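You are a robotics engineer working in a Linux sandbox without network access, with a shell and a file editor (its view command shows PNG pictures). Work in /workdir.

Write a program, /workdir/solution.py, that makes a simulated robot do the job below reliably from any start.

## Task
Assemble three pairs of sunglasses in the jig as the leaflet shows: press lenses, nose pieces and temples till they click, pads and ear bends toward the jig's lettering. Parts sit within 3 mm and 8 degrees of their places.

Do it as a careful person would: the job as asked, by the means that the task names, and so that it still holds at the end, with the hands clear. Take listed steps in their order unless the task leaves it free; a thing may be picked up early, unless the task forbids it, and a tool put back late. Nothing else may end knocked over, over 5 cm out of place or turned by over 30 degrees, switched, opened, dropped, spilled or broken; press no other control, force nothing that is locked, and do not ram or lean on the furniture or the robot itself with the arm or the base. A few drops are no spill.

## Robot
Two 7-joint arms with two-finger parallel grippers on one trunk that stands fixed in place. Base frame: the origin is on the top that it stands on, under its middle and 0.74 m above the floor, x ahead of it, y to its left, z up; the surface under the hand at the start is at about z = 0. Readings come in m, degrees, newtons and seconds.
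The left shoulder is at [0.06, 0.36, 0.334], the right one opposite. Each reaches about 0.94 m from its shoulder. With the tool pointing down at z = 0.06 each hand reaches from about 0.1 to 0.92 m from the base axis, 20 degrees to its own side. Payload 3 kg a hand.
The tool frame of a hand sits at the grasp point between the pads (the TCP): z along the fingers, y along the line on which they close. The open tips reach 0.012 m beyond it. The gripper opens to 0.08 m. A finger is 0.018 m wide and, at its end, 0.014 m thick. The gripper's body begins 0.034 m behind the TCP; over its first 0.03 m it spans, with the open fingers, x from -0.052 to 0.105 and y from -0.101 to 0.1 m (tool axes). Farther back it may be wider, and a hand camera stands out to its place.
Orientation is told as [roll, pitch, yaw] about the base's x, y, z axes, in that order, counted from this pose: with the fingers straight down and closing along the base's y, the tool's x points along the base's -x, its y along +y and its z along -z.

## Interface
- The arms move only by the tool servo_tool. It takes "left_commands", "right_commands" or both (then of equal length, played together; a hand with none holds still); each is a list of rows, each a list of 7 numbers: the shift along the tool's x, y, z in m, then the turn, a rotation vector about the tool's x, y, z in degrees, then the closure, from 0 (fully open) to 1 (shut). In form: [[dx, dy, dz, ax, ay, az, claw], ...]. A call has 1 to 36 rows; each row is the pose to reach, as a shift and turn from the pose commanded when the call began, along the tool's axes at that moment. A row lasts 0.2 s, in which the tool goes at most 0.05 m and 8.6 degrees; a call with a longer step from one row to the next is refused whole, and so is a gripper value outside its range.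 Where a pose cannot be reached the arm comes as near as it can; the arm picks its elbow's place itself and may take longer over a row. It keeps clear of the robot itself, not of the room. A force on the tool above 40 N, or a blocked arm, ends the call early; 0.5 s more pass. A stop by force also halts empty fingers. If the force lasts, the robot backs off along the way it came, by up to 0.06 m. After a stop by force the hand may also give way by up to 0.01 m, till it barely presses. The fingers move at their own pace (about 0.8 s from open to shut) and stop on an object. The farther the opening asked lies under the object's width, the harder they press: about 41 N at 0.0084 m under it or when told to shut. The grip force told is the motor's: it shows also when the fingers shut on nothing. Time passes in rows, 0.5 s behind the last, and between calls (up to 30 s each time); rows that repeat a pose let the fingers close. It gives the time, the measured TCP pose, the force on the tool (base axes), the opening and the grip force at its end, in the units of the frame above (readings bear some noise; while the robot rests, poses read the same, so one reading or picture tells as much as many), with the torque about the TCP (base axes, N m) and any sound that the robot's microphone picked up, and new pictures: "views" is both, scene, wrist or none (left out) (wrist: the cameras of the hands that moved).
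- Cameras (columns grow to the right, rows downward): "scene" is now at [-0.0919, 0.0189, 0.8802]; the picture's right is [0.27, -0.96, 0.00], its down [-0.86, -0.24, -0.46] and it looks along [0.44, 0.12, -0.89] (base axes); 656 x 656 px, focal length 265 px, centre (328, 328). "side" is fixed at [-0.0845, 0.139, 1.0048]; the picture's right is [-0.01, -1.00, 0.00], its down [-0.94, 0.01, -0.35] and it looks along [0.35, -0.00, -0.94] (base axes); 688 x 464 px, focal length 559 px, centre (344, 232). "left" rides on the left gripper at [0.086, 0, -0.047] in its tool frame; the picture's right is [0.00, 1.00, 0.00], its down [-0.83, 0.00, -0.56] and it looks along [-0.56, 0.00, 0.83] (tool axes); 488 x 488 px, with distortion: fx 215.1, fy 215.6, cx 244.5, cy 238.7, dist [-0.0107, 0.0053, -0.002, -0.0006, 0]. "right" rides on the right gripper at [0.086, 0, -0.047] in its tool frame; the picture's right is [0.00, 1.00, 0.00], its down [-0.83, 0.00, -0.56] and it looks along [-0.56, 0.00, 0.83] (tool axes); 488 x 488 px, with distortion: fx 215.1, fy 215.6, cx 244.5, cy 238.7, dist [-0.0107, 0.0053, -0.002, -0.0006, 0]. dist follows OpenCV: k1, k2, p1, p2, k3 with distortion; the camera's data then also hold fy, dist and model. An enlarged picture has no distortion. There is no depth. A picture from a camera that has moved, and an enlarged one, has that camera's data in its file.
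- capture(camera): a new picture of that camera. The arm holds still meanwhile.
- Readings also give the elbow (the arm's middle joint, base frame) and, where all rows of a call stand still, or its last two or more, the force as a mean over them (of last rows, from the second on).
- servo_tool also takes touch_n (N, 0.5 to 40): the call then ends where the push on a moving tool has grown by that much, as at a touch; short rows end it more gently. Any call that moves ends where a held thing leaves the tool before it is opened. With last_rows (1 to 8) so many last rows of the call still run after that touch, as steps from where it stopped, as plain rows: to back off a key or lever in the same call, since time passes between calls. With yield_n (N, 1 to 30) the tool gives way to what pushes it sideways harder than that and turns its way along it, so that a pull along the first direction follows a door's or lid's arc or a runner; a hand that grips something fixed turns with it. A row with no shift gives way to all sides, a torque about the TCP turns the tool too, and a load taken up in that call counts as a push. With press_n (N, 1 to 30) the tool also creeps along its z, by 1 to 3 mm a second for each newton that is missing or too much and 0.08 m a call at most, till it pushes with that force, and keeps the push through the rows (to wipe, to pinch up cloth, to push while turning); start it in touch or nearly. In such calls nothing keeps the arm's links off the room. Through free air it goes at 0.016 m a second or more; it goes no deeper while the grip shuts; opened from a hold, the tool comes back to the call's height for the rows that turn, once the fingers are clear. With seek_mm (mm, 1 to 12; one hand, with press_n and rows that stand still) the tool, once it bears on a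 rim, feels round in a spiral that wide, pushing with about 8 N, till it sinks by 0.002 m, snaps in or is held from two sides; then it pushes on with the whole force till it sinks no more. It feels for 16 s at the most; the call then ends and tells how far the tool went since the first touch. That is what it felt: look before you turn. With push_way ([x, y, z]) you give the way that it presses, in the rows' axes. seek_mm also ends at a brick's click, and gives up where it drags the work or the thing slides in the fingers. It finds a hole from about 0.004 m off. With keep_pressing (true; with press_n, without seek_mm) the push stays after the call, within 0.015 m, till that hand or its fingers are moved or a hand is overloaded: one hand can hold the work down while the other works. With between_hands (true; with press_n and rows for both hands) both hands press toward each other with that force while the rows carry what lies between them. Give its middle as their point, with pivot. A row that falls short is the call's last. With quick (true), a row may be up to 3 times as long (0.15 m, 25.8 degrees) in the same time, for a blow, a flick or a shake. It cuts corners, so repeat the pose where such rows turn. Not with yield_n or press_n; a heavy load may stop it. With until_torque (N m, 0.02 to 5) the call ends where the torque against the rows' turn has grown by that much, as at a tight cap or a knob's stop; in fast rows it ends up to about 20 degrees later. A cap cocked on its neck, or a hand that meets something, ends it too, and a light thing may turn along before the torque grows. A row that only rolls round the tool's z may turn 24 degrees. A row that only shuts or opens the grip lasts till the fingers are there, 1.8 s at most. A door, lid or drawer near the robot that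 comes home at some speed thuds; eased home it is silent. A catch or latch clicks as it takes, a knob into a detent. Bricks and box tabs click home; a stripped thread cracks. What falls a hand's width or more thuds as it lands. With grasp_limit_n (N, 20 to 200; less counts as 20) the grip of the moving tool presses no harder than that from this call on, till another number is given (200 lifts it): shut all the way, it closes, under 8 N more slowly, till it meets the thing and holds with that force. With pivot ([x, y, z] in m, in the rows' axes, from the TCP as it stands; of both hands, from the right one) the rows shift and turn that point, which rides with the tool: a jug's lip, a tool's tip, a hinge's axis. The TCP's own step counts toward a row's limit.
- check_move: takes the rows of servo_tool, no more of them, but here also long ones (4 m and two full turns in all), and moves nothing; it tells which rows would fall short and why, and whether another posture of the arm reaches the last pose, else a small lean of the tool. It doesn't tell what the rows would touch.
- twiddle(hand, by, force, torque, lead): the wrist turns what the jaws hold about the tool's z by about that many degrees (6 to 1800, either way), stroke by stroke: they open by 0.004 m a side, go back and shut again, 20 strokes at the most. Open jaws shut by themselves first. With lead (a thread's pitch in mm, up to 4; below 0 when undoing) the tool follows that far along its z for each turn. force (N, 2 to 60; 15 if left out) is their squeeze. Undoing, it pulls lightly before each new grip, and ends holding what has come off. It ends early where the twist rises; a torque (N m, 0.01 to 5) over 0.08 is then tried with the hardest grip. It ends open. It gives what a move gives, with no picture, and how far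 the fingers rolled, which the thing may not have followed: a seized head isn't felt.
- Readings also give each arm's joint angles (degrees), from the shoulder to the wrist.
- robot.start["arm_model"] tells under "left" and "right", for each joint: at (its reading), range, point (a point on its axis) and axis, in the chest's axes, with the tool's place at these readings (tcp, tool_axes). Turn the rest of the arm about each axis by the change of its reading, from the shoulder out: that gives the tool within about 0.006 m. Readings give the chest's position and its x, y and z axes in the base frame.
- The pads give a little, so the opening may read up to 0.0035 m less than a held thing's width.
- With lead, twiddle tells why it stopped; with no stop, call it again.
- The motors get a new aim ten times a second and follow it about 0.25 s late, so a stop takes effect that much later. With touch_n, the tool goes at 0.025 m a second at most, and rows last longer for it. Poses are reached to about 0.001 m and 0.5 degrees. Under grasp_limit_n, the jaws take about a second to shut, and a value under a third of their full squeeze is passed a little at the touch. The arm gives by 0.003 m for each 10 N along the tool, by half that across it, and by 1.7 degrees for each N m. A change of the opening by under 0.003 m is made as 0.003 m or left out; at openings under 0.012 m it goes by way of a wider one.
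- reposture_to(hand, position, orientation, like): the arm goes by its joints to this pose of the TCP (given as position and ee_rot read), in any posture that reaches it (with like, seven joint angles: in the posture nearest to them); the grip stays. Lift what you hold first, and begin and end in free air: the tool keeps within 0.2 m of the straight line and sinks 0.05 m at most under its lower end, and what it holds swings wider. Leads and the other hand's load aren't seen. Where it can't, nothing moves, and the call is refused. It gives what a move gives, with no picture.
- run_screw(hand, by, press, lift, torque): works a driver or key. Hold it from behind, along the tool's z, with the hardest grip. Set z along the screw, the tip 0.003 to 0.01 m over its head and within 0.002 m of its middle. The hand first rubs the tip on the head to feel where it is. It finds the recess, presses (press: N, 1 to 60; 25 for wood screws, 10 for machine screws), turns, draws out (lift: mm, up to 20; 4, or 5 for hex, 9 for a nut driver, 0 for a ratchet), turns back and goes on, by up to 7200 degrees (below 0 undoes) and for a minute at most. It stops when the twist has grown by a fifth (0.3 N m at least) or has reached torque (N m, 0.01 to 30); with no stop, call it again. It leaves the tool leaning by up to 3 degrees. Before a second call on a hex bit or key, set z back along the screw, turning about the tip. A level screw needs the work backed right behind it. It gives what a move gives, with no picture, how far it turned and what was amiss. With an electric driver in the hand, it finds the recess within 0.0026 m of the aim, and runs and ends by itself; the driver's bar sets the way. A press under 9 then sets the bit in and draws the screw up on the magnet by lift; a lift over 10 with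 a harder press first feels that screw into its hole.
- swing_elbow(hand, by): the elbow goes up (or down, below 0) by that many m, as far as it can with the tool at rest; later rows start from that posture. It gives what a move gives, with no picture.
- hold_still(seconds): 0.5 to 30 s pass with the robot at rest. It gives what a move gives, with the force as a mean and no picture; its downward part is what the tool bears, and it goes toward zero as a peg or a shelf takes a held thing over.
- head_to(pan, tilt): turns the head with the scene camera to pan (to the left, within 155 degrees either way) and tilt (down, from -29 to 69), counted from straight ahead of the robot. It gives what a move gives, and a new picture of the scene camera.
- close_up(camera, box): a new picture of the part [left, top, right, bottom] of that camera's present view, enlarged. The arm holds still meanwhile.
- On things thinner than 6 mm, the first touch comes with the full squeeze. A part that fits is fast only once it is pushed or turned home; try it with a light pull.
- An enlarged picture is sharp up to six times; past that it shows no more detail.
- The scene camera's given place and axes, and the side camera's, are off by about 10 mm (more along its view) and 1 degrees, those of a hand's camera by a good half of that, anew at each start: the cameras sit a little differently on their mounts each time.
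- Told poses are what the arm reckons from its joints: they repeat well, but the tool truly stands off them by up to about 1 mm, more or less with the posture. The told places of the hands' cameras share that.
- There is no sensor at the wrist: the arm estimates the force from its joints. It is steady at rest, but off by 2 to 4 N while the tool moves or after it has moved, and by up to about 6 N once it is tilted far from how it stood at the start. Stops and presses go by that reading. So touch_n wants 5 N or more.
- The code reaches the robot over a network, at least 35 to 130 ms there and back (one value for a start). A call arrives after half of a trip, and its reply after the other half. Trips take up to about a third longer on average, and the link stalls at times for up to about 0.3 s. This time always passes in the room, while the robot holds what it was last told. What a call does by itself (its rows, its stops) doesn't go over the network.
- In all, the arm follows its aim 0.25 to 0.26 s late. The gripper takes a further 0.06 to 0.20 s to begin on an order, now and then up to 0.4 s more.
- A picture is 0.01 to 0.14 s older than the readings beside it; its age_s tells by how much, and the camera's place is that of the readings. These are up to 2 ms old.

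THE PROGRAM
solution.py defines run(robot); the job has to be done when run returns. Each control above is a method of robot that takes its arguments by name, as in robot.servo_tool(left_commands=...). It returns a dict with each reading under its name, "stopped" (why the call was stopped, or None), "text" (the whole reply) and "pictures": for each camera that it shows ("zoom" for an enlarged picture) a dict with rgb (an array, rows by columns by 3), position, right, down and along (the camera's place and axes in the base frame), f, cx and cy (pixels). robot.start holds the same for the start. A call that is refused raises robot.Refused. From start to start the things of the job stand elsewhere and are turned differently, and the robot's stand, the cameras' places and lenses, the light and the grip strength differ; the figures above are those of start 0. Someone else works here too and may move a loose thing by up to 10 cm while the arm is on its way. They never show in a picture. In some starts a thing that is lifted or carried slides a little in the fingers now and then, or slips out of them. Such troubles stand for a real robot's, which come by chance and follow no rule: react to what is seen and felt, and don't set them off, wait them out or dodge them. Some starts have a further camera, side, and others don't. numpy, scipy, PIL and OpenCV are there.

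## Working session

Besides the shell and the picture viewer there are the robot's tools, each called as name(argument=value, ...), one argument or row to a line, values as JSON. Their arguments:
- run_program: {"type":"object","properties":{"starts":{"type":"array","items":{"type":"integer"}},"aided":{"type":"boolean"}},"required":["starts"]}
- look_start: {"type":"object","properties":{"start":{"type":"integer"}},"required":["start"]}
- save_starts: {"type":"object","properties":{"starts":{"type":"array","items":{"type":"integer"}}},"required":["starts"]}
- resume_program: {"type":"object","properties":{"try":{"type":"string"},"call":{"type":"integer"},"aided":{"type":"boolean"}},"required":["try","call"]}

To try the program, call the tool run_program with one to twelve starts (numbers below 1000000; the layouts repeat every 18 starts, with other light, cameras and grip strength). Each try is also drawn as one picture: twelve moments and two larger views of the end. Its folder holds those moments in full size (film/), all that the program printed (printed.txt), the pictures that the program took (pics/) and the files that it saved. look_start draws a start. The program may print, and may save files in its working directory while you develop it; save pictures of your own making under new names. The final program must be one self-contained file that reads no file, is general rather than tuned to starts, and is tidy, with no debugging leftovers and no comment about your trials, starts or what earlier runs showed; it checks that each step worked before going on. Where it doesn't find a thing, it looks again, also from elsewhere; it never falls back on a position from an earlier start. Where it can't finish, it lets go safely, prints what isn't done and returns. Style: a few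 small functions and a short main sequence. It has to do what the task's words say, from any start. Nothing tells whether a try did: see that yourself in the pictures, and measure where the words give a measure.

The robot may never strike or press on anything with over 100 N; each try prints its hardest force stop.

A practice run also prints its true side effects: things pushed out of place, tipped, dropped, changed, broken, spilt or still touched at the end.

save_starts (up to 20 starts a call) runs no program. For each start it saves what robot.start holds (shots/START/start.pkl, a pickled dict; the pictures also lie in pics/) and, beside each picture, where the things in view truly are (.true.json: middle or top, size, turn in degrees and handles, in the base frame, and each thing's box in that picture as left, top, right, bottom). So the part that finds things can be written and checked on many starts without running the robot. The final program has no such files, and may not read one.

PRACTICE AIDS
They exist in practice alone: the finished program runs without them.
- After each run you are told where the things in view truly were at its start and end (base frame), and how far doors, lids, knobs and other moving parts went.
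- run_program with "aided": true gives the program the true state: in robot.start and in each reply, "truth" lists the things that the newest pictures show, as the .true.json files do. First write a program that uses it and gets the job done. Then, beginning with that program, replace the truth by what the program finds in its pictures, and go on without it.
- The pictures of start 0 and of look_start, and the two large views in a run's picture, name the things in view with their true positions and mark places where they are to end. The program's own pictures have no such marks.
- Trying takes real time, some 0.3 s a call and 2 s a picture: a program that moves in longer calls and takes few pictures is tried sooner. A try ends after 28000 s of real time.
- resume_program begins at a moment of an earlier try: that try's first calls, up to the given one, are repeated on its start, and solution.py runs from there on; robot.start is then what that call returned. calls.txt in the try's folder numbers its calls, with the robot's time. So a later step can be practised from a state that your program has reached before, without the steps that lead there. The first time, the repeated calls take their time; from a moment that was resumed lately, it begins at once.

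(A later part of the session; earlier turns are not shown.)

```bash
cd /workdir && wc -l src/*.py && cat src/10_geometry.py src/20_shapes.py
```

```text
   73 src/10_geometry.py
  167 src/20_shapes.py
  218 src/30_vision.py
  165 src/40_parts.py
  211 src/50_arm.py
  147 src/60_plan.py
  201 src/70_cell.py
  326 src/80_job.py
 1508 total
"""Assemble three pairs of sunglasses in the jig.

Lengths are in mm, angles in degrees, and poses are 4x4 matrices in the base frame.
"""
from collections import Counter, namedtuple
from contextlib import suppress
from dataclasses import dataclass
from functools import cache
from itertools import islice, product
from operator import itemgetter

import cv2
import numpy as np
from scipy import fft
from scipy.optimize import least_squares
from scipy.spatial import KDTree
from scipy.spatial.transform import Rotation

inv, norm, first = np.linalg.inv, np.linalg.norm, itemgetter(0)
rng = np.random.default_rng(0)


# ---------------------------------------------------------------- poses

def frame(place=(0, 0, 0), axes=np.eye(3)):
    pose = np.zeros(np.shape(place)[:-1] + (4, 4))
    pose[..., :3, :3], pose[..., :3, 3], pose[..., 3, 3] = axes, place, 1
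    return pose


def shift(x=0, y=0, z=0):
    return frame((x, y, z))


def turn(axes, *angles):
    return frame(axes=Rotation.from_euler(axes, np.squeeze(angles), degrees=True).as_matrix())


def twist(pose):
    """A pose as six numbers: its shift and its rotation vector."""
    angles = Rotation.from_matrix(pose[..., :3, :3]).as_rotvec(degrees=True)
    return np.concatenate([pose[..., :3, 3], angles], -1)


def untwist(six):
    six = np.array(six, float)
    return frame(six[..., :3], Rotation.from_rotvec(six[..., 3:], degrees=True).as_matrix())


def apply(pose, points):
    return np.atleast_2d(points) @ np.swapaxes(pose[..., :3, :3], -1, -2) + pose[..., None, :3, 3]


def unit(vectors):
    return vectors / (norm(vectors, axis=-1, keepdims=True) + 1e-12)


def place(pose):
    return pose[..., :3, 3]


def angle(a, b):
    return np.degrees(np.arccos(np.clip(unit(a) @ unit(b), -1, 1)))


def level(pose, height):
    """A pose with its tilt taken out, at a height."""
    return shift(*place(pose)[:2], height) @ turn('z', np.degrees(np.arctan2(pose[1, 0], pose[0, 0])))


UP, DOWN = np.array([0, 0, 1]), turn('y', 180)


# ---------------------------------------------------------------- shapes

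def rectangle(x, y, z, half_x, half_y):
    return np.array([(x + i * half_x, y + j * half_y, z) for i, j in ((-1, -1), (1, -1), (1, 1), (-1, 1))])


def oval(x, y, z, half_x, half_y, power=2, offset=0, count=40):
    """A superellipse, moved outward by an offset."""
    angles = np.arange(count) * 2 * np.pi / count
    ray = np.c_[np.cos(angles), np.sin(angles)]
    rim = ray / norm(ray, power, axis=1)[:, None] * (half_x, half_y)
    outward = unit(np.sign(ray) * np.abs(ray) ** (power - 1) / (half_x, half_y))
    return np.c_[rim + offset * outward + (x, y), np.full(count, z)]


def solid(rings):
    """Closes a stack of rings at both ends. A list of rings that ends as it began is closed already."""
    rings = np.array(rings, float)
    caps = np.broadcast_to(rings.mean(1, keepdims=True), rings.shape)
    return np.concatenate([caps[:1], rings, caps[-1:]])


def box(x0, x1, y0, y1, z0, z1):
    return solid([rectangle((x0 + x1) / 2, (y0 + y1) / 2, z, abs(x1 - x0) / 2, abs(y1 - y0) / 2) for z in (z0, z1)])


def lathe(x, y, profile, count=20):
    return [oval(x, y, z, radius, radius, count=count) for radius, z in profile]


class Shape:
    """The surface of a rigid thing, made of stacks of rings."""

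    def __init__(self, *stacks):
        quads, edges = [], []
        for stack in map(np.array, stacks):
            a, d = stack[:-1], stack[1:]
            b, c = np.roll(a, -1, 1), np.roll(d, -1, 1)
            normal = unit(np.cross(c - a, d - b))
            quads.append(np.stack([a, b, c, d, normal], 2).reshape(-1, 5, 3))
            for end, axis in ((b, 0), (d, 1)):
                edges.append(np.stack([a, end, normal, np.roll(normal, 1, axis)], 2).reshape(-1, 4, 3))
        self.quads, self.edges = np.vstack(quads), np.vstack(edges)
        triangles = np.vstack([self.quads[:, [0, 1, 2]], self.quads[:, [0, 2, 3]]])
        areas = norm(np.cross(triangles[:, 1] - triangles[:, 0], triangles[:, 2] - triangles[:, 0]), axis=1) / 2
        self.triangles = triangles[areas > 1e-6]
        corners = self.quads[:, 0]
        self.middle = (corners.min(0) + corners.max(0)) / 2
        self.radius = norm(corners - self.middle, axis=1).max()

    def cloud(self, step):
        """Points about a step apart on the surface."""
        points = []
        for a, b, c, d, _ in self.quads:
            u = np.linspace(0, 1, int(max(norm(b - a), norm(c - d)) / step) + 2)[:, None, None]
            v = np.linspace(0, 1, int(max(norm(d - a), norm(c - b)) / step) + 2)[:, None]
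            points.append(((a + (b - a) * u) * (1 - v) + (d + (c - d) * u) * v).reshape(-1, 3))
        points = np.vstack(points)
        return points[np.unique(np.round(points / step), axis=0, return_index=True)[1]]

    def hides(self, points, eye):
        """Tells which points lie behind this shape as seen from the eye."""
        rays = self.triangles - eye
        rays = rays[np.linalg.det(rays) < -1e-6]
        sight = points - eye
        weights = inv(rays.transpose(0, 2, 1)).astype(np.float32) @ sight.T.astype(np.float32)
        return ((weights.min(1) > -1e-6) & (weights.sum(1) > 1 + 0.2 / norm(sight, axis=1))).any(0)

    def outline(self, eye, count):
        """Points on the creases and contours that the eye sees, and the edges' directions there."""
        start, end, left, right = self.edges.transpose(1, 0, 2)
        facing = [((eye - start) * normal).sum(1) > 0 for normal in (left, right)]
        seen = (facing[0] != facing[1]) | (facing[0] & ((left * right).sum(1) < 0.8))
        start, along = start[seen], (end - start)[seen]
        lengths = np.r_[0, np.cumsum(norm(along, axis=1))]
        marks = (np.arange(count) + 0.5) / count * lengths[-1]
        k = np.searchsorted(lengths, marks) - 1
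        points = start[k] + unit(along[k]) * (marks - lengths[k])[:, None]
        seen = ~self.hides(points, eye)
        return points[seen], unit(along[k])[seen]

    def skin(self, eye, count):
        """Points on the faces that the eye sees, evenly spread over its view."""
        views = np.maximum(-np.linalg.det(self.triangles - eye), 0)
        k = np.searchsorted(np.cumsum(views), (np.arange(count) + 0.5) / count * views.sum())
        points = (self.triangles[k] * rng.dirichlet((2, 2, 2), count)[:, :, None]).sum(1)
        return points[~self.hides(points, eye)]


def front_shape(lens):
    """Face down on z = 0, brow toward +x."""
    rim = [(3.2, 0), (4, 1.1), (4, 5.5), (3.3, 6.4), (1.5, 6.4), (.3, 4.7), (.3, 2.6), (-1.3, 2.6), (-1.3, 0), (3.2, 0)]
    socket = [(0, 6.5, 5), (12.4, 6.5, 5), (12.4, 4.55, 3.05), (10.9, 3.15, 1.65), (3, 3.15, 1.65)]
    return Shape(*[[oval(0, y, z, *lens, offset) for offset, z in rim] for y in (-33, 33)],
                 *[solid([rectangle(8, y, *level) for level in socket]) for y in (-66.5, 66.5)],
                 box(4, 12, -12, 12, 1.5, 5.4), solid(lathe(8, 0, [(1.8, 4), (1.8, 9.8), (.9, 10.8)], 12)))


def lens_shape(lens):
    """The lower side of its edge on z = 0, bulging downward."""
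    half_x, half_y, power = lens
    levels = [(.5, -1.5), (1, 0), (1, 2), (.5, .5)]
    return Shape(solid([oval(0, 0, z, half_x * size, half_y * size, power) for size, z in levels]))


def nose_shape():
    """The middle of its hub at the origin, pads toward -x."""
    hub = lathe(0, 0, [(5.5, -4.8), (5.5, 4.8), (3.2, 4.8), (2, 3.6), (2, -3.6), (3.2, -4.8), (5.5, -4.8)])
    pad = [(-4.8, .6), (-4.2, 0), (4.2, 0), (4.8, .6)]
    return Shape(hub, *[apply(turn('z', -17.6 * side),
                              solid([oval(-10.2, 3.6 * side, z, 7.1 - cut, 1.72 - cut, 8, 0, 16) for z, cut in pad]))
                        for side in (-1, 1)])


def temple_shape():
    """Upright, its shoulder at the origin, the ear bend toward -x."""
    shaft = [(0, 0, 4.8), (0, 24, 4.8), (0, 60, 3.45), (0, 88, 3), (-4, 101, 3.4), (-12.5, 116, 4.6),
             (-25, 133, 5.4), (-30, 138.2, 2.6)]
    return Shape(solid([rectangle(x, 0, z, half, 2) for x, z, half in shaft]), box(-5.2, 5.2, -2.3, 2.3, 3.2, 6.4),
                 solid([rectangle(0, 0, z, 3 - cut, 1.5 - cut) for z, cut in ((-6.6, .8), (-5.6, 0), (0, 0))]))


def finger_solids(opening):
    """Both fingers in the tool frame: pad, backing and shank."""
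    tip = [(-5.5, 8.8), (8.7, 8.8), (10.6, 7.9), (12, 5.5)]
    sections = [[(z, half, inner, outer) for z, half in tip] for inner, outer in ((0, 9.5), (9.5, 14.5))]
    sections.append([(-37, 10.5, 17.8, 27), (-24, 10, 17.8, 26.7), (-5.5, 8.8, 8.4, 15.7)])
    return [solid([rectangle(0, side * (opening + inner + outer) / 2, z, half, (outer - inner) / 2)
                   for z, half, inner, outer in section]) for section in sections for side in (-1, 1)]


def jig_solids():
    """The jig's plate with its three nests, its lettering toward -x."""
    solids = [box(-117.4, 117.4, -97.4, 97.4, 0, 8)]
    for row in ROWS.values():
        solids.append(box(row - 16, row + 18, -76, 76, 8, 13))
        for side in (-1, 1):
            end = shift(row + 8) @ turn('z', 90 - 90 * side)
            walls = [[rectangle(0, 77 - half, z, 12, half) for z, half in ((8, 2.6), (17.4, 2.6), (20.4, 1.35))]]
            walls += [[rectangle(x * (12 - half), 68.2, z, half, 3.8) for z, half in ((8, 2.6), (17.4, 2.6), (20.4, 1.3))]
                      for x in (-1, 1)]
            solids += [apply(end, solid(rings)) for rings in walls + [lathe(0, 88, [(6, 8), (6, 8.5)])]]
    return solids


def tray_solids():
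    """The trays and the temple rack beside the jig."""
    solids = [box(-111.5, 111.5, 130, 269, 0, 6), box(-111.5, 111.5, -323, -128, 0, 6), box(-123, 123, 313, 356, 0, 6)]
    for row in ROWS.values():
        solids += [box(row - 11, row + 11, 134, 266, 6, 18), box(row - 13, row + 13, -306, -282, 6, 12)]
        solids += [solid(lathe(row, y, [(11, 6), (11, 22)])) for y in (-160, -232)]
    return solids


ROWS = {'cream': -72, 'red': 0, 'black': 72}
LENSES = {'cream': (17, 24, 2), 'red': (22.5, 22.5, 2), 'black': (19, 24, 3.9)}
RACK = [shift(x, 335, 12.5) @ turn('z', -90) @ turn('y', -3) for x in range(-100, 101, 40)]
JIG = Shape(*jig_solids())
NESTS = Shape(*[box(row - 10, row + 12, -55, 55, 12.9, 13) for row in ROWS.values()])
HOLDERS = Shape(*[box(x - 7, x + 7, 325, 345, 6, 32) for x in place(np.array(RACK))[:, 0]])
STATION = Shape(*jig_solids(), *tray_solids())
SHEET = Shape(solid([rectangle(0, 0, 0, 1, 210), rectangle(150, 0, 260, 1, 210)]))
LEAFLET = Shape(solid([rectangle(85, 0, 0, 88, 215), rectangle(160, 0, 265, 13, 215)]))
SURROUNDINGS = Shape(box(-140, 130, -700, -445, 0, 8), box(-115, 115, -700, -465, 0, 170),
                     box(130, 370, -900, -500, 0, 275), box(365, 366, -900, 610, 0, 1000),
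                     box(-700, 365, 610, 611, 0, 1000))
```

```bash
cd /workdir && cat src/30_vision.py src/40_parts.py
```

```text
# ---------------------------------------------------------------- vision

class Picture:
    """An image, its pinhole camera, the colour it gives to grey, and the (shape, pose) pairs in its way."""

    def __init__(self, image, camera, focal, centre, grey=160, blockers=()):
        self.image, self.camera, self.focal, self.centre = image, camera, focal, centre
        self.grey, self.blockers = grey, blockers

    def project(self, points):
        local = (points - place(self.camera)) @ self.camera[:3, :3]
        return local[..., :2] / np.maximum(local[..., 2:], 1) * self.focal + self.centre

    def shows(self, points):
        pixels = self.project(points)
        seen = ((pixels > 3) & (pixels < np.array(self.image.shape[1::-1]) - 4)).all(1)
        for shape, pose in self.blockers:
            seen &= ~shape.hides(apply(inv(pose), points), place(inv(pose) @ self.camera))
        return seen

    def around(self, point, radius, grain):
        """The part round a point, turned to face it and resampled to a grain in mm a pixel."""
        sight = point - place(self.camera)
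        right = unit(np.cross(self.camera[:3, 1], sight))
        axes = np.c_[right, np.cross(unit(sight), right), unit(sight)]
        return self.warped(axes, norm(sight) / grain, np.full(2, radius / grain), np.full(2, int(2 * radius / grain)))

    def warped(self, axes, focal, centre, size):
        """The view from the same place with other axes and another lens."""
        def lens(f, c):
            return np.array([[f, 0, c[0]], [0, f, c[1]], [0, 0, 1]])
        fine = int(np.clip(np.ceil(self.focal / focal), 1, 6))
        mapping = lens(focal * fine, (centre + .5) * fine - .5) @ axes.T @ self.camera[:3, :3]
        image = cv2.warpPerspective(self.image, mapping @ inv(lens(self.focal, self.centre)), tuple(size * fine),
                                    flags=cv2.INTER_LINEAR, borderMode=cv2.BORDER_REPLICATE)
        image = cv2.resize(image, tuple(size), interpolation=cv2.INTER_AREA)
        return Picture(image, frame(place(self.camera), axes), focal, centre, self.grey)

    def from_above(self, point, size, grain):
        """A map of the level square round a point, in which things keep their size wherever they lie."""
        sight = (point - place(self.camera)) @ DOWN[:3, :3] / grain
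        return self.warped(DOWN[:3, :3], sight[2], size / 2 - sight[:2], np.full(2, size))

    def tones(self):
        return cv2.GaussianBlur(np.sqrt(self.image.astype(np.float32)), (0, 0), 0.9)

    def edge_field(self):
        """For each pixel a complex number: how surely an edge runs there, at twice the angle of its normal."""
        tones = self.tones()
        slope = cv2.Sobel(tones, cv2.CV_32F, 1, 0, scale=1 / 8) + 1j * cv2.Sobel(tones, cv2.CV_32F, 0, 1, scale=1 / 8)
        field = (slope ** 2).sum(2)
        strength = np.sqrt(np.abs(field))
        return field / (strength + 1e-6) / (strength + 0.3)


def sample(image, pixels):
    rows, columns = (np.clip(pixels[..., k] + .5, 0, image.shape[1 - k] - 1).astype(int) for k in (1, 0))
    return image[rows, columns]


def seen_outline(shape, pose, picture, count):
    points, along = shape.outline(place(inv(pose) @ picture.camera), count)
    seen = picture.shows(apply(pose, points))
    return points[seen], along[seen]


def edge_pixels(picture, poses, points, along):
    """Where edge points fall in the picture, and their normals there as complex numbers."""
    pixels = picture.project(apply(poses, points))
    tangent = (picture.project(apply(poses, points + along / 10)) - pixels) @ (1, 1j)
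    return pixels, 1j * tangent / (np.abs(tangent) + 1e-9)


def doubt(pose, picture, spread):
    """The covariance of a pose from its spread along and about its axes, and along the line of sight."""
    sight = np.r_[unit(place(inv(pose) @ picture.camera)), 0, 0, 0] * spread[6]
    return np.diag(np.square(spread[:6])) + np.outer(sight, sight)


def climb(shape, guess, pictures, spread, grains, pivot):
    """Improves a rough pose by drawing many round it and following those that best lie on edges."""
    centred = guess @ pivot
    mean, scatter = np.zeros(6), doubt(centred, pictures[0], spread)
    prior, margin = inv(scatter), 2.5 * np.trace(scatter[:3, :3]) ** .5
    pose = guess
    for grain in grains:
        views = []
        for picture in pictures:
            patch = picture.around(apply(pose, shape.middle)[0], 1.1 * shape.radius + margin, grain)
            views.append((patch, patch.edge_field(), seen_outline(shape, pose, picture, 200)))
        for _ in range(4):
            steps = rng.multivariate_normal(mean, scatter, 200)
            poses = centred @ untwist(steps) @ inv(pivot)
            scores = -0.002 * (steps @ prior * steps).sum(1)
            for patch, field, outline in views:
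                pixels, normals = edge_pixels(patch, poses, *outline)
                scores += (sample(field, pixels) * normals.conj() ** 2).real.sum(1) / 150 / len(views)
            best = steps[np.argsort(-scores)[:16]]
            mean, scatter = best.mean(0), 0.7 * np.cov(best.T) + 0.3 * scatter
        pose = centred @ untwist(mean) @ inv(pivot)
    return pose


def nearest_edges(tones, pixels, normals, reach):
    """Along each normal, the distance to the likeliest edge within about reach pixels, and a weight for it."""
    steps = np.arange(-2 * reach - 2, 2 * reach + 2.1, .5)
    line = (pixels @ (1, 1j))[:, None] + normals[:, None] * steps
    values = cv2.remap(tones, line.real.astype(np.float32), line.imag.astype(np.float32), cv2.INTER_CUBIC,
                       borderMode=cv2.BORDER_REPLICATE)
    slope = norm(values[:, 2:] - values[:, :-2], axis=2)
    before, here, after, steps = slope[:, :-2], slope[:, 1:-1], slope[:, 2:], steps[2:-2]
    merit = (here >= before) * (here > after) * np.minimum(here, .6) * np.exp(-(steps / reach) ** 2 / 2)
    best = np.arange(len(merit)), merit.argmax(1)
    nudge = (before - after)[best] / np.minimum((before - 2 * here + after)[best], -1e-9) / 4
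    return steps[best[1]] + np.clip(nudge, -.5, .5), np.clip((merit[best] - .06) / .3, 0, 1)


def polish(shape, guess, pictures, spread, grain, pivot=np.eye(4)):
    """Fits the shape's edges to the nearest edges in the pictures."""
    centred = guess @ pivot
    patches = [picture.around(apply(guess, shape.middle)[0], 1.15 * shape.radius + 5, grain) for picture in pictures]
    tones = [patch.tones() for patch in patches]
    step, prior = np.zeros(6), 3 * inv(doubt(centred, pictures[0], spread))
    for reach in (3, 2.5, 2, 1.5, 1.5):
        poses = centred @ untwist(step + np.eye(7, 6, -1) / 100) @ inv(pivot)
        table = np.zeros((0, 8))
        for picture, patch, tone in zip(pictures, patches, tones):
            pixels, normals = edge_pixels(patch, poses, *seen_outline(shape, poses[0], picture, 400))
            if normals.size:
                slopes = ((pixels[1:] - pixels[0]) @ (1, 1j) * normals[0].conj()).real * 100
                table = np.vstack([table, np.column_stack([*slopes, *nearest_edges(tone, pixels[0], normals[0], reach)])])
        slopes, gaps, weights, change = table[:, :6], table[:, 6], table[:, 7], np.zeros(6)
        for _ in range(6):
            trust = weights / (1 + (2 * (gaps - slopes @ change) / reach) ** 2)
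            change = np.linalg.solve(slopes.T * trust @ slopes + prior, slopes.T * trust @ gaps - prior @ step)
        step += change
    return centred @ untwist(step) @ inv(pivot)


def fit(shape, guess, pictures, spread, grain, pivot=None):
    """The pose near a guess that suits the pictures best. The spread counts at a pivot, or at the shape's middle."""
    pivot = shift(*shape.middle) if pivot is None else pivot
    rough = climb(shape, guess, pictures, spread, (4 * grain, 2.5 * grain, 1.5 * grain), pivot)
    return polish(shape, rough, pictures, spread, grain, pivot)


def support(shape, pose, picture, grain):
    """From 0 to 1, how well the picture shows the shape's edges on all of its sides."""
    patch = picture.around(apply(pose, shape.middle)[0], 1.15 * shape.radius + 5, grain)
    pixels, normals = edge_pixels(patch, pose, *seen_outline(shape, pose, picture, 400))
    if len(pixels) < 30:
        return 0
    gaps, weights = nearest_edges(patch.tones(), pixels, normals, 1.5)
    found = weights / (1 + gaps ** 2) * (np.cos(np.angle(sample(patch.edge_field(), pixels) / normals ** 2)) > .6)
    outward = normals * np.sign(((pixels - patch.centre) @ (1, 1j) / normals).real)
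    sides = (np.angle(outward) / np.pi * 3 + 3).astype(int) % 6
    counts = np.bincount(sides)
    return np.exp(np.average(np.log(np.bincount(sides, found) / (counts + 1e-9) + .02), weights=np.minimum(counts, 12)))


def solve_mount(jig, jig_views, finger_views):
    """The error in a camera's told place, and the jig's pose, from (told camera, fitted pose) pairs."""
    def gaps(view, pose, mount, marks):
        camera, seen = view
        a, b = apply(inv(camera) @ seen, marks), apply(inv(camera @ mount) @ pose, marks)
        return ((a[:, :2] / a[:, 2:] - b[:, :2] / b[:, 2:]) * a[:, 2:]).ravel()

    def residuals(x):
        mount, pose = untwist(x[:6]), jig @ untwist([*x[6:9], 0, 0, x[9]])
        pads = np.vstack([rectangle(0, 0, z, 9, 25) for z in (-5, 12)])
        return np.concatenate([*[gaps(view, pose, mount, rectangle(0, 0, 10, 110, 90)) for view in jig_views],
                               *[4 * gaps(view, np.eye(4), mount, pads) for view in finger_views],
                               x[:6] * np.repeat([.03, .3], 3)])

    x = least_squares(residuals, np.zeros(10), loss='soft_l1', f_scale=.4).x
    return untwist(x[:6]), jig @ untwist([*x[6:9], 0, 0, x[9]])


def skin_colours(shape, pose, picture, count=150):
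    points = apply(pose, shape.skin(place(inv(pose) @ picture.camera), count))
    return sample(picture.image, picture.project(points[picture.shows(points)]))


def likeness(colours, grey, tint):
    """How well colours suit a tint, which is a mean and a spread of log brightness, redness and blueness."""
    logs = np.log(colours / grey + .03).astype(np.float32)
    traits = logs @ np.array([[1 / 3, 1, 0], [1 / 3, -1, -1], [1 / 3, 0, 1]], np.float32)
    return np.exp(-(((traits - tint[0]) / tint[1]) ** 2).sum(-1) / 2).astype(np.float32)


def correlate(spectrum, pixels, values):
    """The mean of a map times the values at some pixels, for every shift of those pixels."""
    template = np.zeros(spectrum.shape, np.complex64)
    columns, rows = np.round(pixels - len(spectrum) / 2).astype(int).T
    np.add.at(template, (rows, columns), values / len(pixels))
    return spectrum * fft.fft2(template).conj()


def matches(shape, tint, attitudes, picture, point, reach, grain):
    """Rough poses within reach of a point, from the best match of outline and colour on."""
    size = fft.next_fast_len(int(2 * (reach + 1.3 * shape.radius) / grain))
    view = picture.from_above(point, size, grain)
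    edges = fft.fft2(view.edge_field().astype(np.complex64))
    colour = fft.fft2(likeness(view.image, picture.grey, tint))
    surround = correlate(colour, view.project(oval(*point, shape.radius, shape.radius)), -.4)
    poses, scores = frame(point) @ np.array(attitudes) @ shift(*-shape.middle), []
    for pose in poses:
        eye = place(inv(pose) @ view.camera)
        pixels, normals = edge_pixels(view, pose, *shape.outline(eye, int(12 * shape.radius / grain)))
        inside = correlate(colour, view.project(apply(pose, shape.skin(eye, 100))), .6)
        scores.append(fft.ifft2(correlate(edges, pixels, normals ** 2) + inside + surround).real)
    best, choice = np.max(scores, 0), np.argmax(scores, 0)
    rows, columns = np.nonzero(best == cv2.dilate(best, np.ones((9, 9))))
    offsets = np.c_[size / 2 - columns, rows - size / 2, 0 * rows] * grain
    return [frame(offsets[k]) @ poses[choice[rows[k], columns[k]]] for k in np.argsort(-best[rows, columns])
            if np.abs(offsets[k]).max() <= reach]


# ---------------------------------------------------------------- the parts and their grips

Grip = namedtuple('Grip', 'pose opening width cost rough', defaults=[False])
Seat = namedtuple('Seat', 'kind colour place')
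TILTS = range(-40, 41, 10)


def tip_drop(tilt):
    """How far the rounded fingertips reach below the middle of the pads when the hand leans."""
    sine, cosine = np.sin(np.radians(abs(tilt))), np.cos(np.radians(tilt))
    return max(x * sine + z * cosine for x, z in ((5.5, 9), (7.9, 7.6), (8.8, 5.7)))


def grips(tips, opening, width, cost=0, tilts=TILTS):
    """Grips that close along the y of a frame, with the fingertips just down to its origin."""
    return [Grip(tips @ shift(z=tip_drop(tilt)) @ turn('y', tilt) @ turn('z', flip) @ DOWN @ shift(z=-3),
                 opening, width, cost + abs(tilt) / 40) for tilt in tilts for flip in (0, 180)]


def yaws(step, stop=360, rest=np.eye(4)):
    return [turn('z', yaw) @ rest for yaw in range(0, stop, step)]


def tilted(attitudes, tilts, asides):
    """Four groups of attitudes that are tilted, toward the four sides."""
    return [[turn('yz', tilt, way + aside) @ turn('z', -way - aside) @ attitude
             for tilt, aside, attitude in product(tilts, asides, attitudes)] for way in range(0, 360, 90)]


@dataclass(eq=False)
class Kind:
    """A sort of part."""
    name: str
    count: int
    shape: Shape
    tint: tuple
    attitudes: list                 # groups of ways in which it may lie
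    grips: list
    twins: tuple = (np.eye(4),)     # turns that leave it the same
    flips: tuple = (np.eye(4),)     # turns that only leave it looking the same
    rests: tuple = (np.eye(4),)     # how it can be laid down
    grain: float = .45              # mm a pixel for fitting
    sure: float = .27               # the merit from which a sighting counts
    force: float = 22               # of the grip
    slack: float = 3                # how far above a grip the fingers may stop
    gap: float = 3.5                # how far above its seat it may touch

    def __post_init__(self):
        self.cloud = self.shape.cloud(2)
        self.box = np.array([[self.cloud.min(0), self.cloud.max(0)]])


class Part:
    def __init__(self, kind, pose, merit):
        self.kind, self.pose, self.merit, self.seat, self.tries = kind, pose, merit, None, 0

    def middle(self):
        return apply(self.pose, self.kind.shape.middle)[0]

    def cloud(self):
        return apply(self.pose, self.kind.cloud)

    def stands(self):
        return np.ptp(self.cloud()[:, 2]) > 125

    def rough_grips(self):
        """Grips across the part as it lies, from all sides. They serve to move it but may let it turn."""
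        found = []
        for yaw in yaws(10, 180):
            points = apply(inv(yaw), self.cloud())
            a, b = (points[np.abs(points[:, 1] - end(points[:, 1])) < .7].mean(0) for end in (np.min, np.max))
            if abs(b[0] - a[0]) < 13 and abs(b[2] - a[2]) < 5 and b[1] - a[1] < 60:
                for depth in (1, 3):
                    tips = inv(self.pose) @ yaw @ shift(*(a + b) / 2) @ shift(z=-abs(b[2] - a[2]) / 2 - depth)
                    found += grips(tips, b[1] - a[1] + 9, b[1] - a[1], 3 + abs(b[0] - a[0]) / 8 + 1 / depth)
        return [grip._replace(rough=True) for grip in found]


def front_kind(colour, tint):
    lens = LENSES[colour]
    bridge = 23.2 if colour == 'black' else 27.5
    choices = grips(shift(z=1.2), 52, bridge) + grips(shift(z=2.8), 52, bridge, 1.5)
    for side in (-1, 1):
        choices += grips(shift(0, 33 * side, 1.5) @ turn('z', 90), 2 * lens[0] + 18, 2 * lens[0] + 7, 2.5)
        choices += grips(shift(8, 67 * side, 6) @ turn('z', 90), 24, 12, 3.5)
        inner, outer = (oval(0, 33 * side, 1.2, *lens, offset, 12) for offset in (-1.3, 4))
        for a, b in zip(inner, outer):
            if abs(a[0]) > 1:
                heading = np.degrees(np.arctan2(a[0] - b[0], b[1] - a[1]))
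                choices += grips(frame((a + b) / 2) @ turn('z', heading), 15, 5, 4, range(-40, 41, 20))
    return Kind(f'{colour} front', 1, front_shape(lens), tint, [yaws(5)], choices, gap=2.5)


def lens_kind(colour, name, tint):
    half_x, half_y, _ = LENSES[colour]
    choices = (grips(shift(z=-.5) @ turn('z', 90), 2 * half_x + 12, 2 * half_x - 1)
               + grips(shift(z=-.5), 2 * half_y + 12, 2 * half_y - 1, 2))
    flat = yaws(180 if half_x == half_y else 30, 180)
    return Kind(f'{name} lens', 2, lens_shape(LENSES[colour]), tint, [flat, *tilted(flat, (30, 55), (-30, 0, 30))], choices,
                twins=yaws(20 if half_x == half_y else 180), sure=.36, slack=1.5, gap=7)


def nose_kind():
    choices, flips = [], [np.eye(4), turn('x', 180)]
    for side in (-1, 1):
        across = turn('z', -17.6 * side) @ shift(-8, -4.05 * side)
        choices += grips(across @ shift(z=-2.8), 30, 19) + grips(across, 26, 19, 1.5)
    sideways = turn('zx', -17.6, 90)
    attitudes = [yaws(15), yaws(15, rest=sideways) + yaws(20, rest=turn('y', -90)), *tilted(yaws(15), [30], [0])]
    return Kind('nose piece', 3, nose_shape(), ((.25, .02, -.01), (.35, .08, .08)), attitudes, choices,
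                flips=flips, rests=[*flips, *sideways @ flips], grain=.23, sure=.24)


def temple_kind(colour, tint):
    choices = [grip for x, z, cost in ((-4, 94, 0), (-8, 101, .5), (-12.5, 107, 1))
               for grip in grips(shift(x, 0, z), 22, 4.5, cost, range(-50, 51, 10))]
    rests = [turn('x', 90), turn('x', -90)]
    for rest, (z, width, cost) in product(rests, ((80, 6.2, 4), (62, 6.9, 4.5), (44, 8, 5))):
        choices += grips(shift(z=z) @ inv(rest) @ shift(z=-1.4) @ turn('z', 90), 20, width, cost)
    return Kind(f'{colour} temple', 2, temple_shape(), tint, [yaws(4, rest=rest) for rest in rests], choices,
                rests=rests, sure=.2, force=200, gap=4)


FRONT = {'cream': front_kind('cream', ((-.08, .08, -.16), (.4, .1, .1))),
         'red': front_kind('red', ((-1.1, 1.05, -.08), (.5, .35, .2))),
         'black': front_kind('black', ((-1.6, .1, -.1), (.5, .2, .2)))}
TEMPLE = {'cream': temple_kind('cream', ((-.25, .12, -.2), (.4, .08, .09))),
          'red': temple_kind('red', ((-1.2, .95, -.22), (.5, .35, .22))),
          'black': temple_kind('black', ((-1.55, .2, -.25), (.5, .18, .25)))}
LENS = {'cream': lens_kind('cream', 'blue', ((-.8, -.25, .7), (.45, .3, .35))),
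        'red': lens_kind('red', 'brown', ((-1.15, .5, -.55), (.45, .2, .28))),
        'black': lens_kind('black', 'green', ((-1, -.45, -.4), (.45, .25, .25)))}
NOSE = nose_kind()
KINDS = [*FRONT.values(), *LENS.values(), NOSE, *TEMPLE.values()]
STEPS = [[Seat(FRONT[c], c, (row, 0, 13)) for c, row in ROWS.items()],
         [Seat(LENS[c], c, (row, y, 15.6)) for c, row in ROWS.items() for y in (-33, 33)],
         [Seat(NOSE, c, (row + 8, 0, 23.8)) for c, row in ROWS.items()],
         [Seat(TEMPLE[c], c, (row + 8, y, 25.4)) for c, row in ROWS.items() for y in (-66.5, 66.5)]]


def merit(kind, pose, pictures):
    """From 0 to 1, how well the pictures show a part of this kind at a pose."""
    marks = []
    for picture in pictures:
        colours = skin_colours(kind.shape, pose, picture)
        suits = likeness(colours, picture.grey, kind.tint).sum() / max(len(colours), 10)
        marks.append(support(kind.shape, pose, picture, max(kind.grain, .35)) * suits ** .5)
    return np.prod(marks) ** (1 / len(marks))


def sightings(kind, pictures, point, reach, count, guesses=()):
    """The likeliest parts of a kind within reach of a point, the best first."""
    shape, seeds, found = kind.shape, [(pose, pictures) for pose in guesses], []
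    for picture, attitudes in product(pictures, kind.attitudes):
        rough = matches(shape, kind.tint, attitudes, picture, np.r_[point[:2], 14], reach, 4 * kind.grain)
        views = sorted(pictures, key=lambda other: other is not picture)
        seeds += [(pose, views) for pose in rough[:count + 6] if picture.shows(apply(pose, shape.middle))[0]][:count]
    for (pose, views), tilt in product(seeds, (1.5, 15)):
        if likeness(skin_colours(shape, pose, views[0]), views[0].grey, kind.tint).sum() > 10:
            pose = fit(shape, pose, views, (2, 2, 2, tilt, tilt, 8, 7), max(kind.grain, .35))
            way_up = guesses[0][:3, 2] if guesses else UP
            pose = max(pose @ kind.flips, key=lambda flipped: flipped[:3, 2] @ way_up)
            found.append(Part(kind, pose, merit(kind, pose, pictures)))
    return sorted(found, key=lambda part: -part.merit)
```

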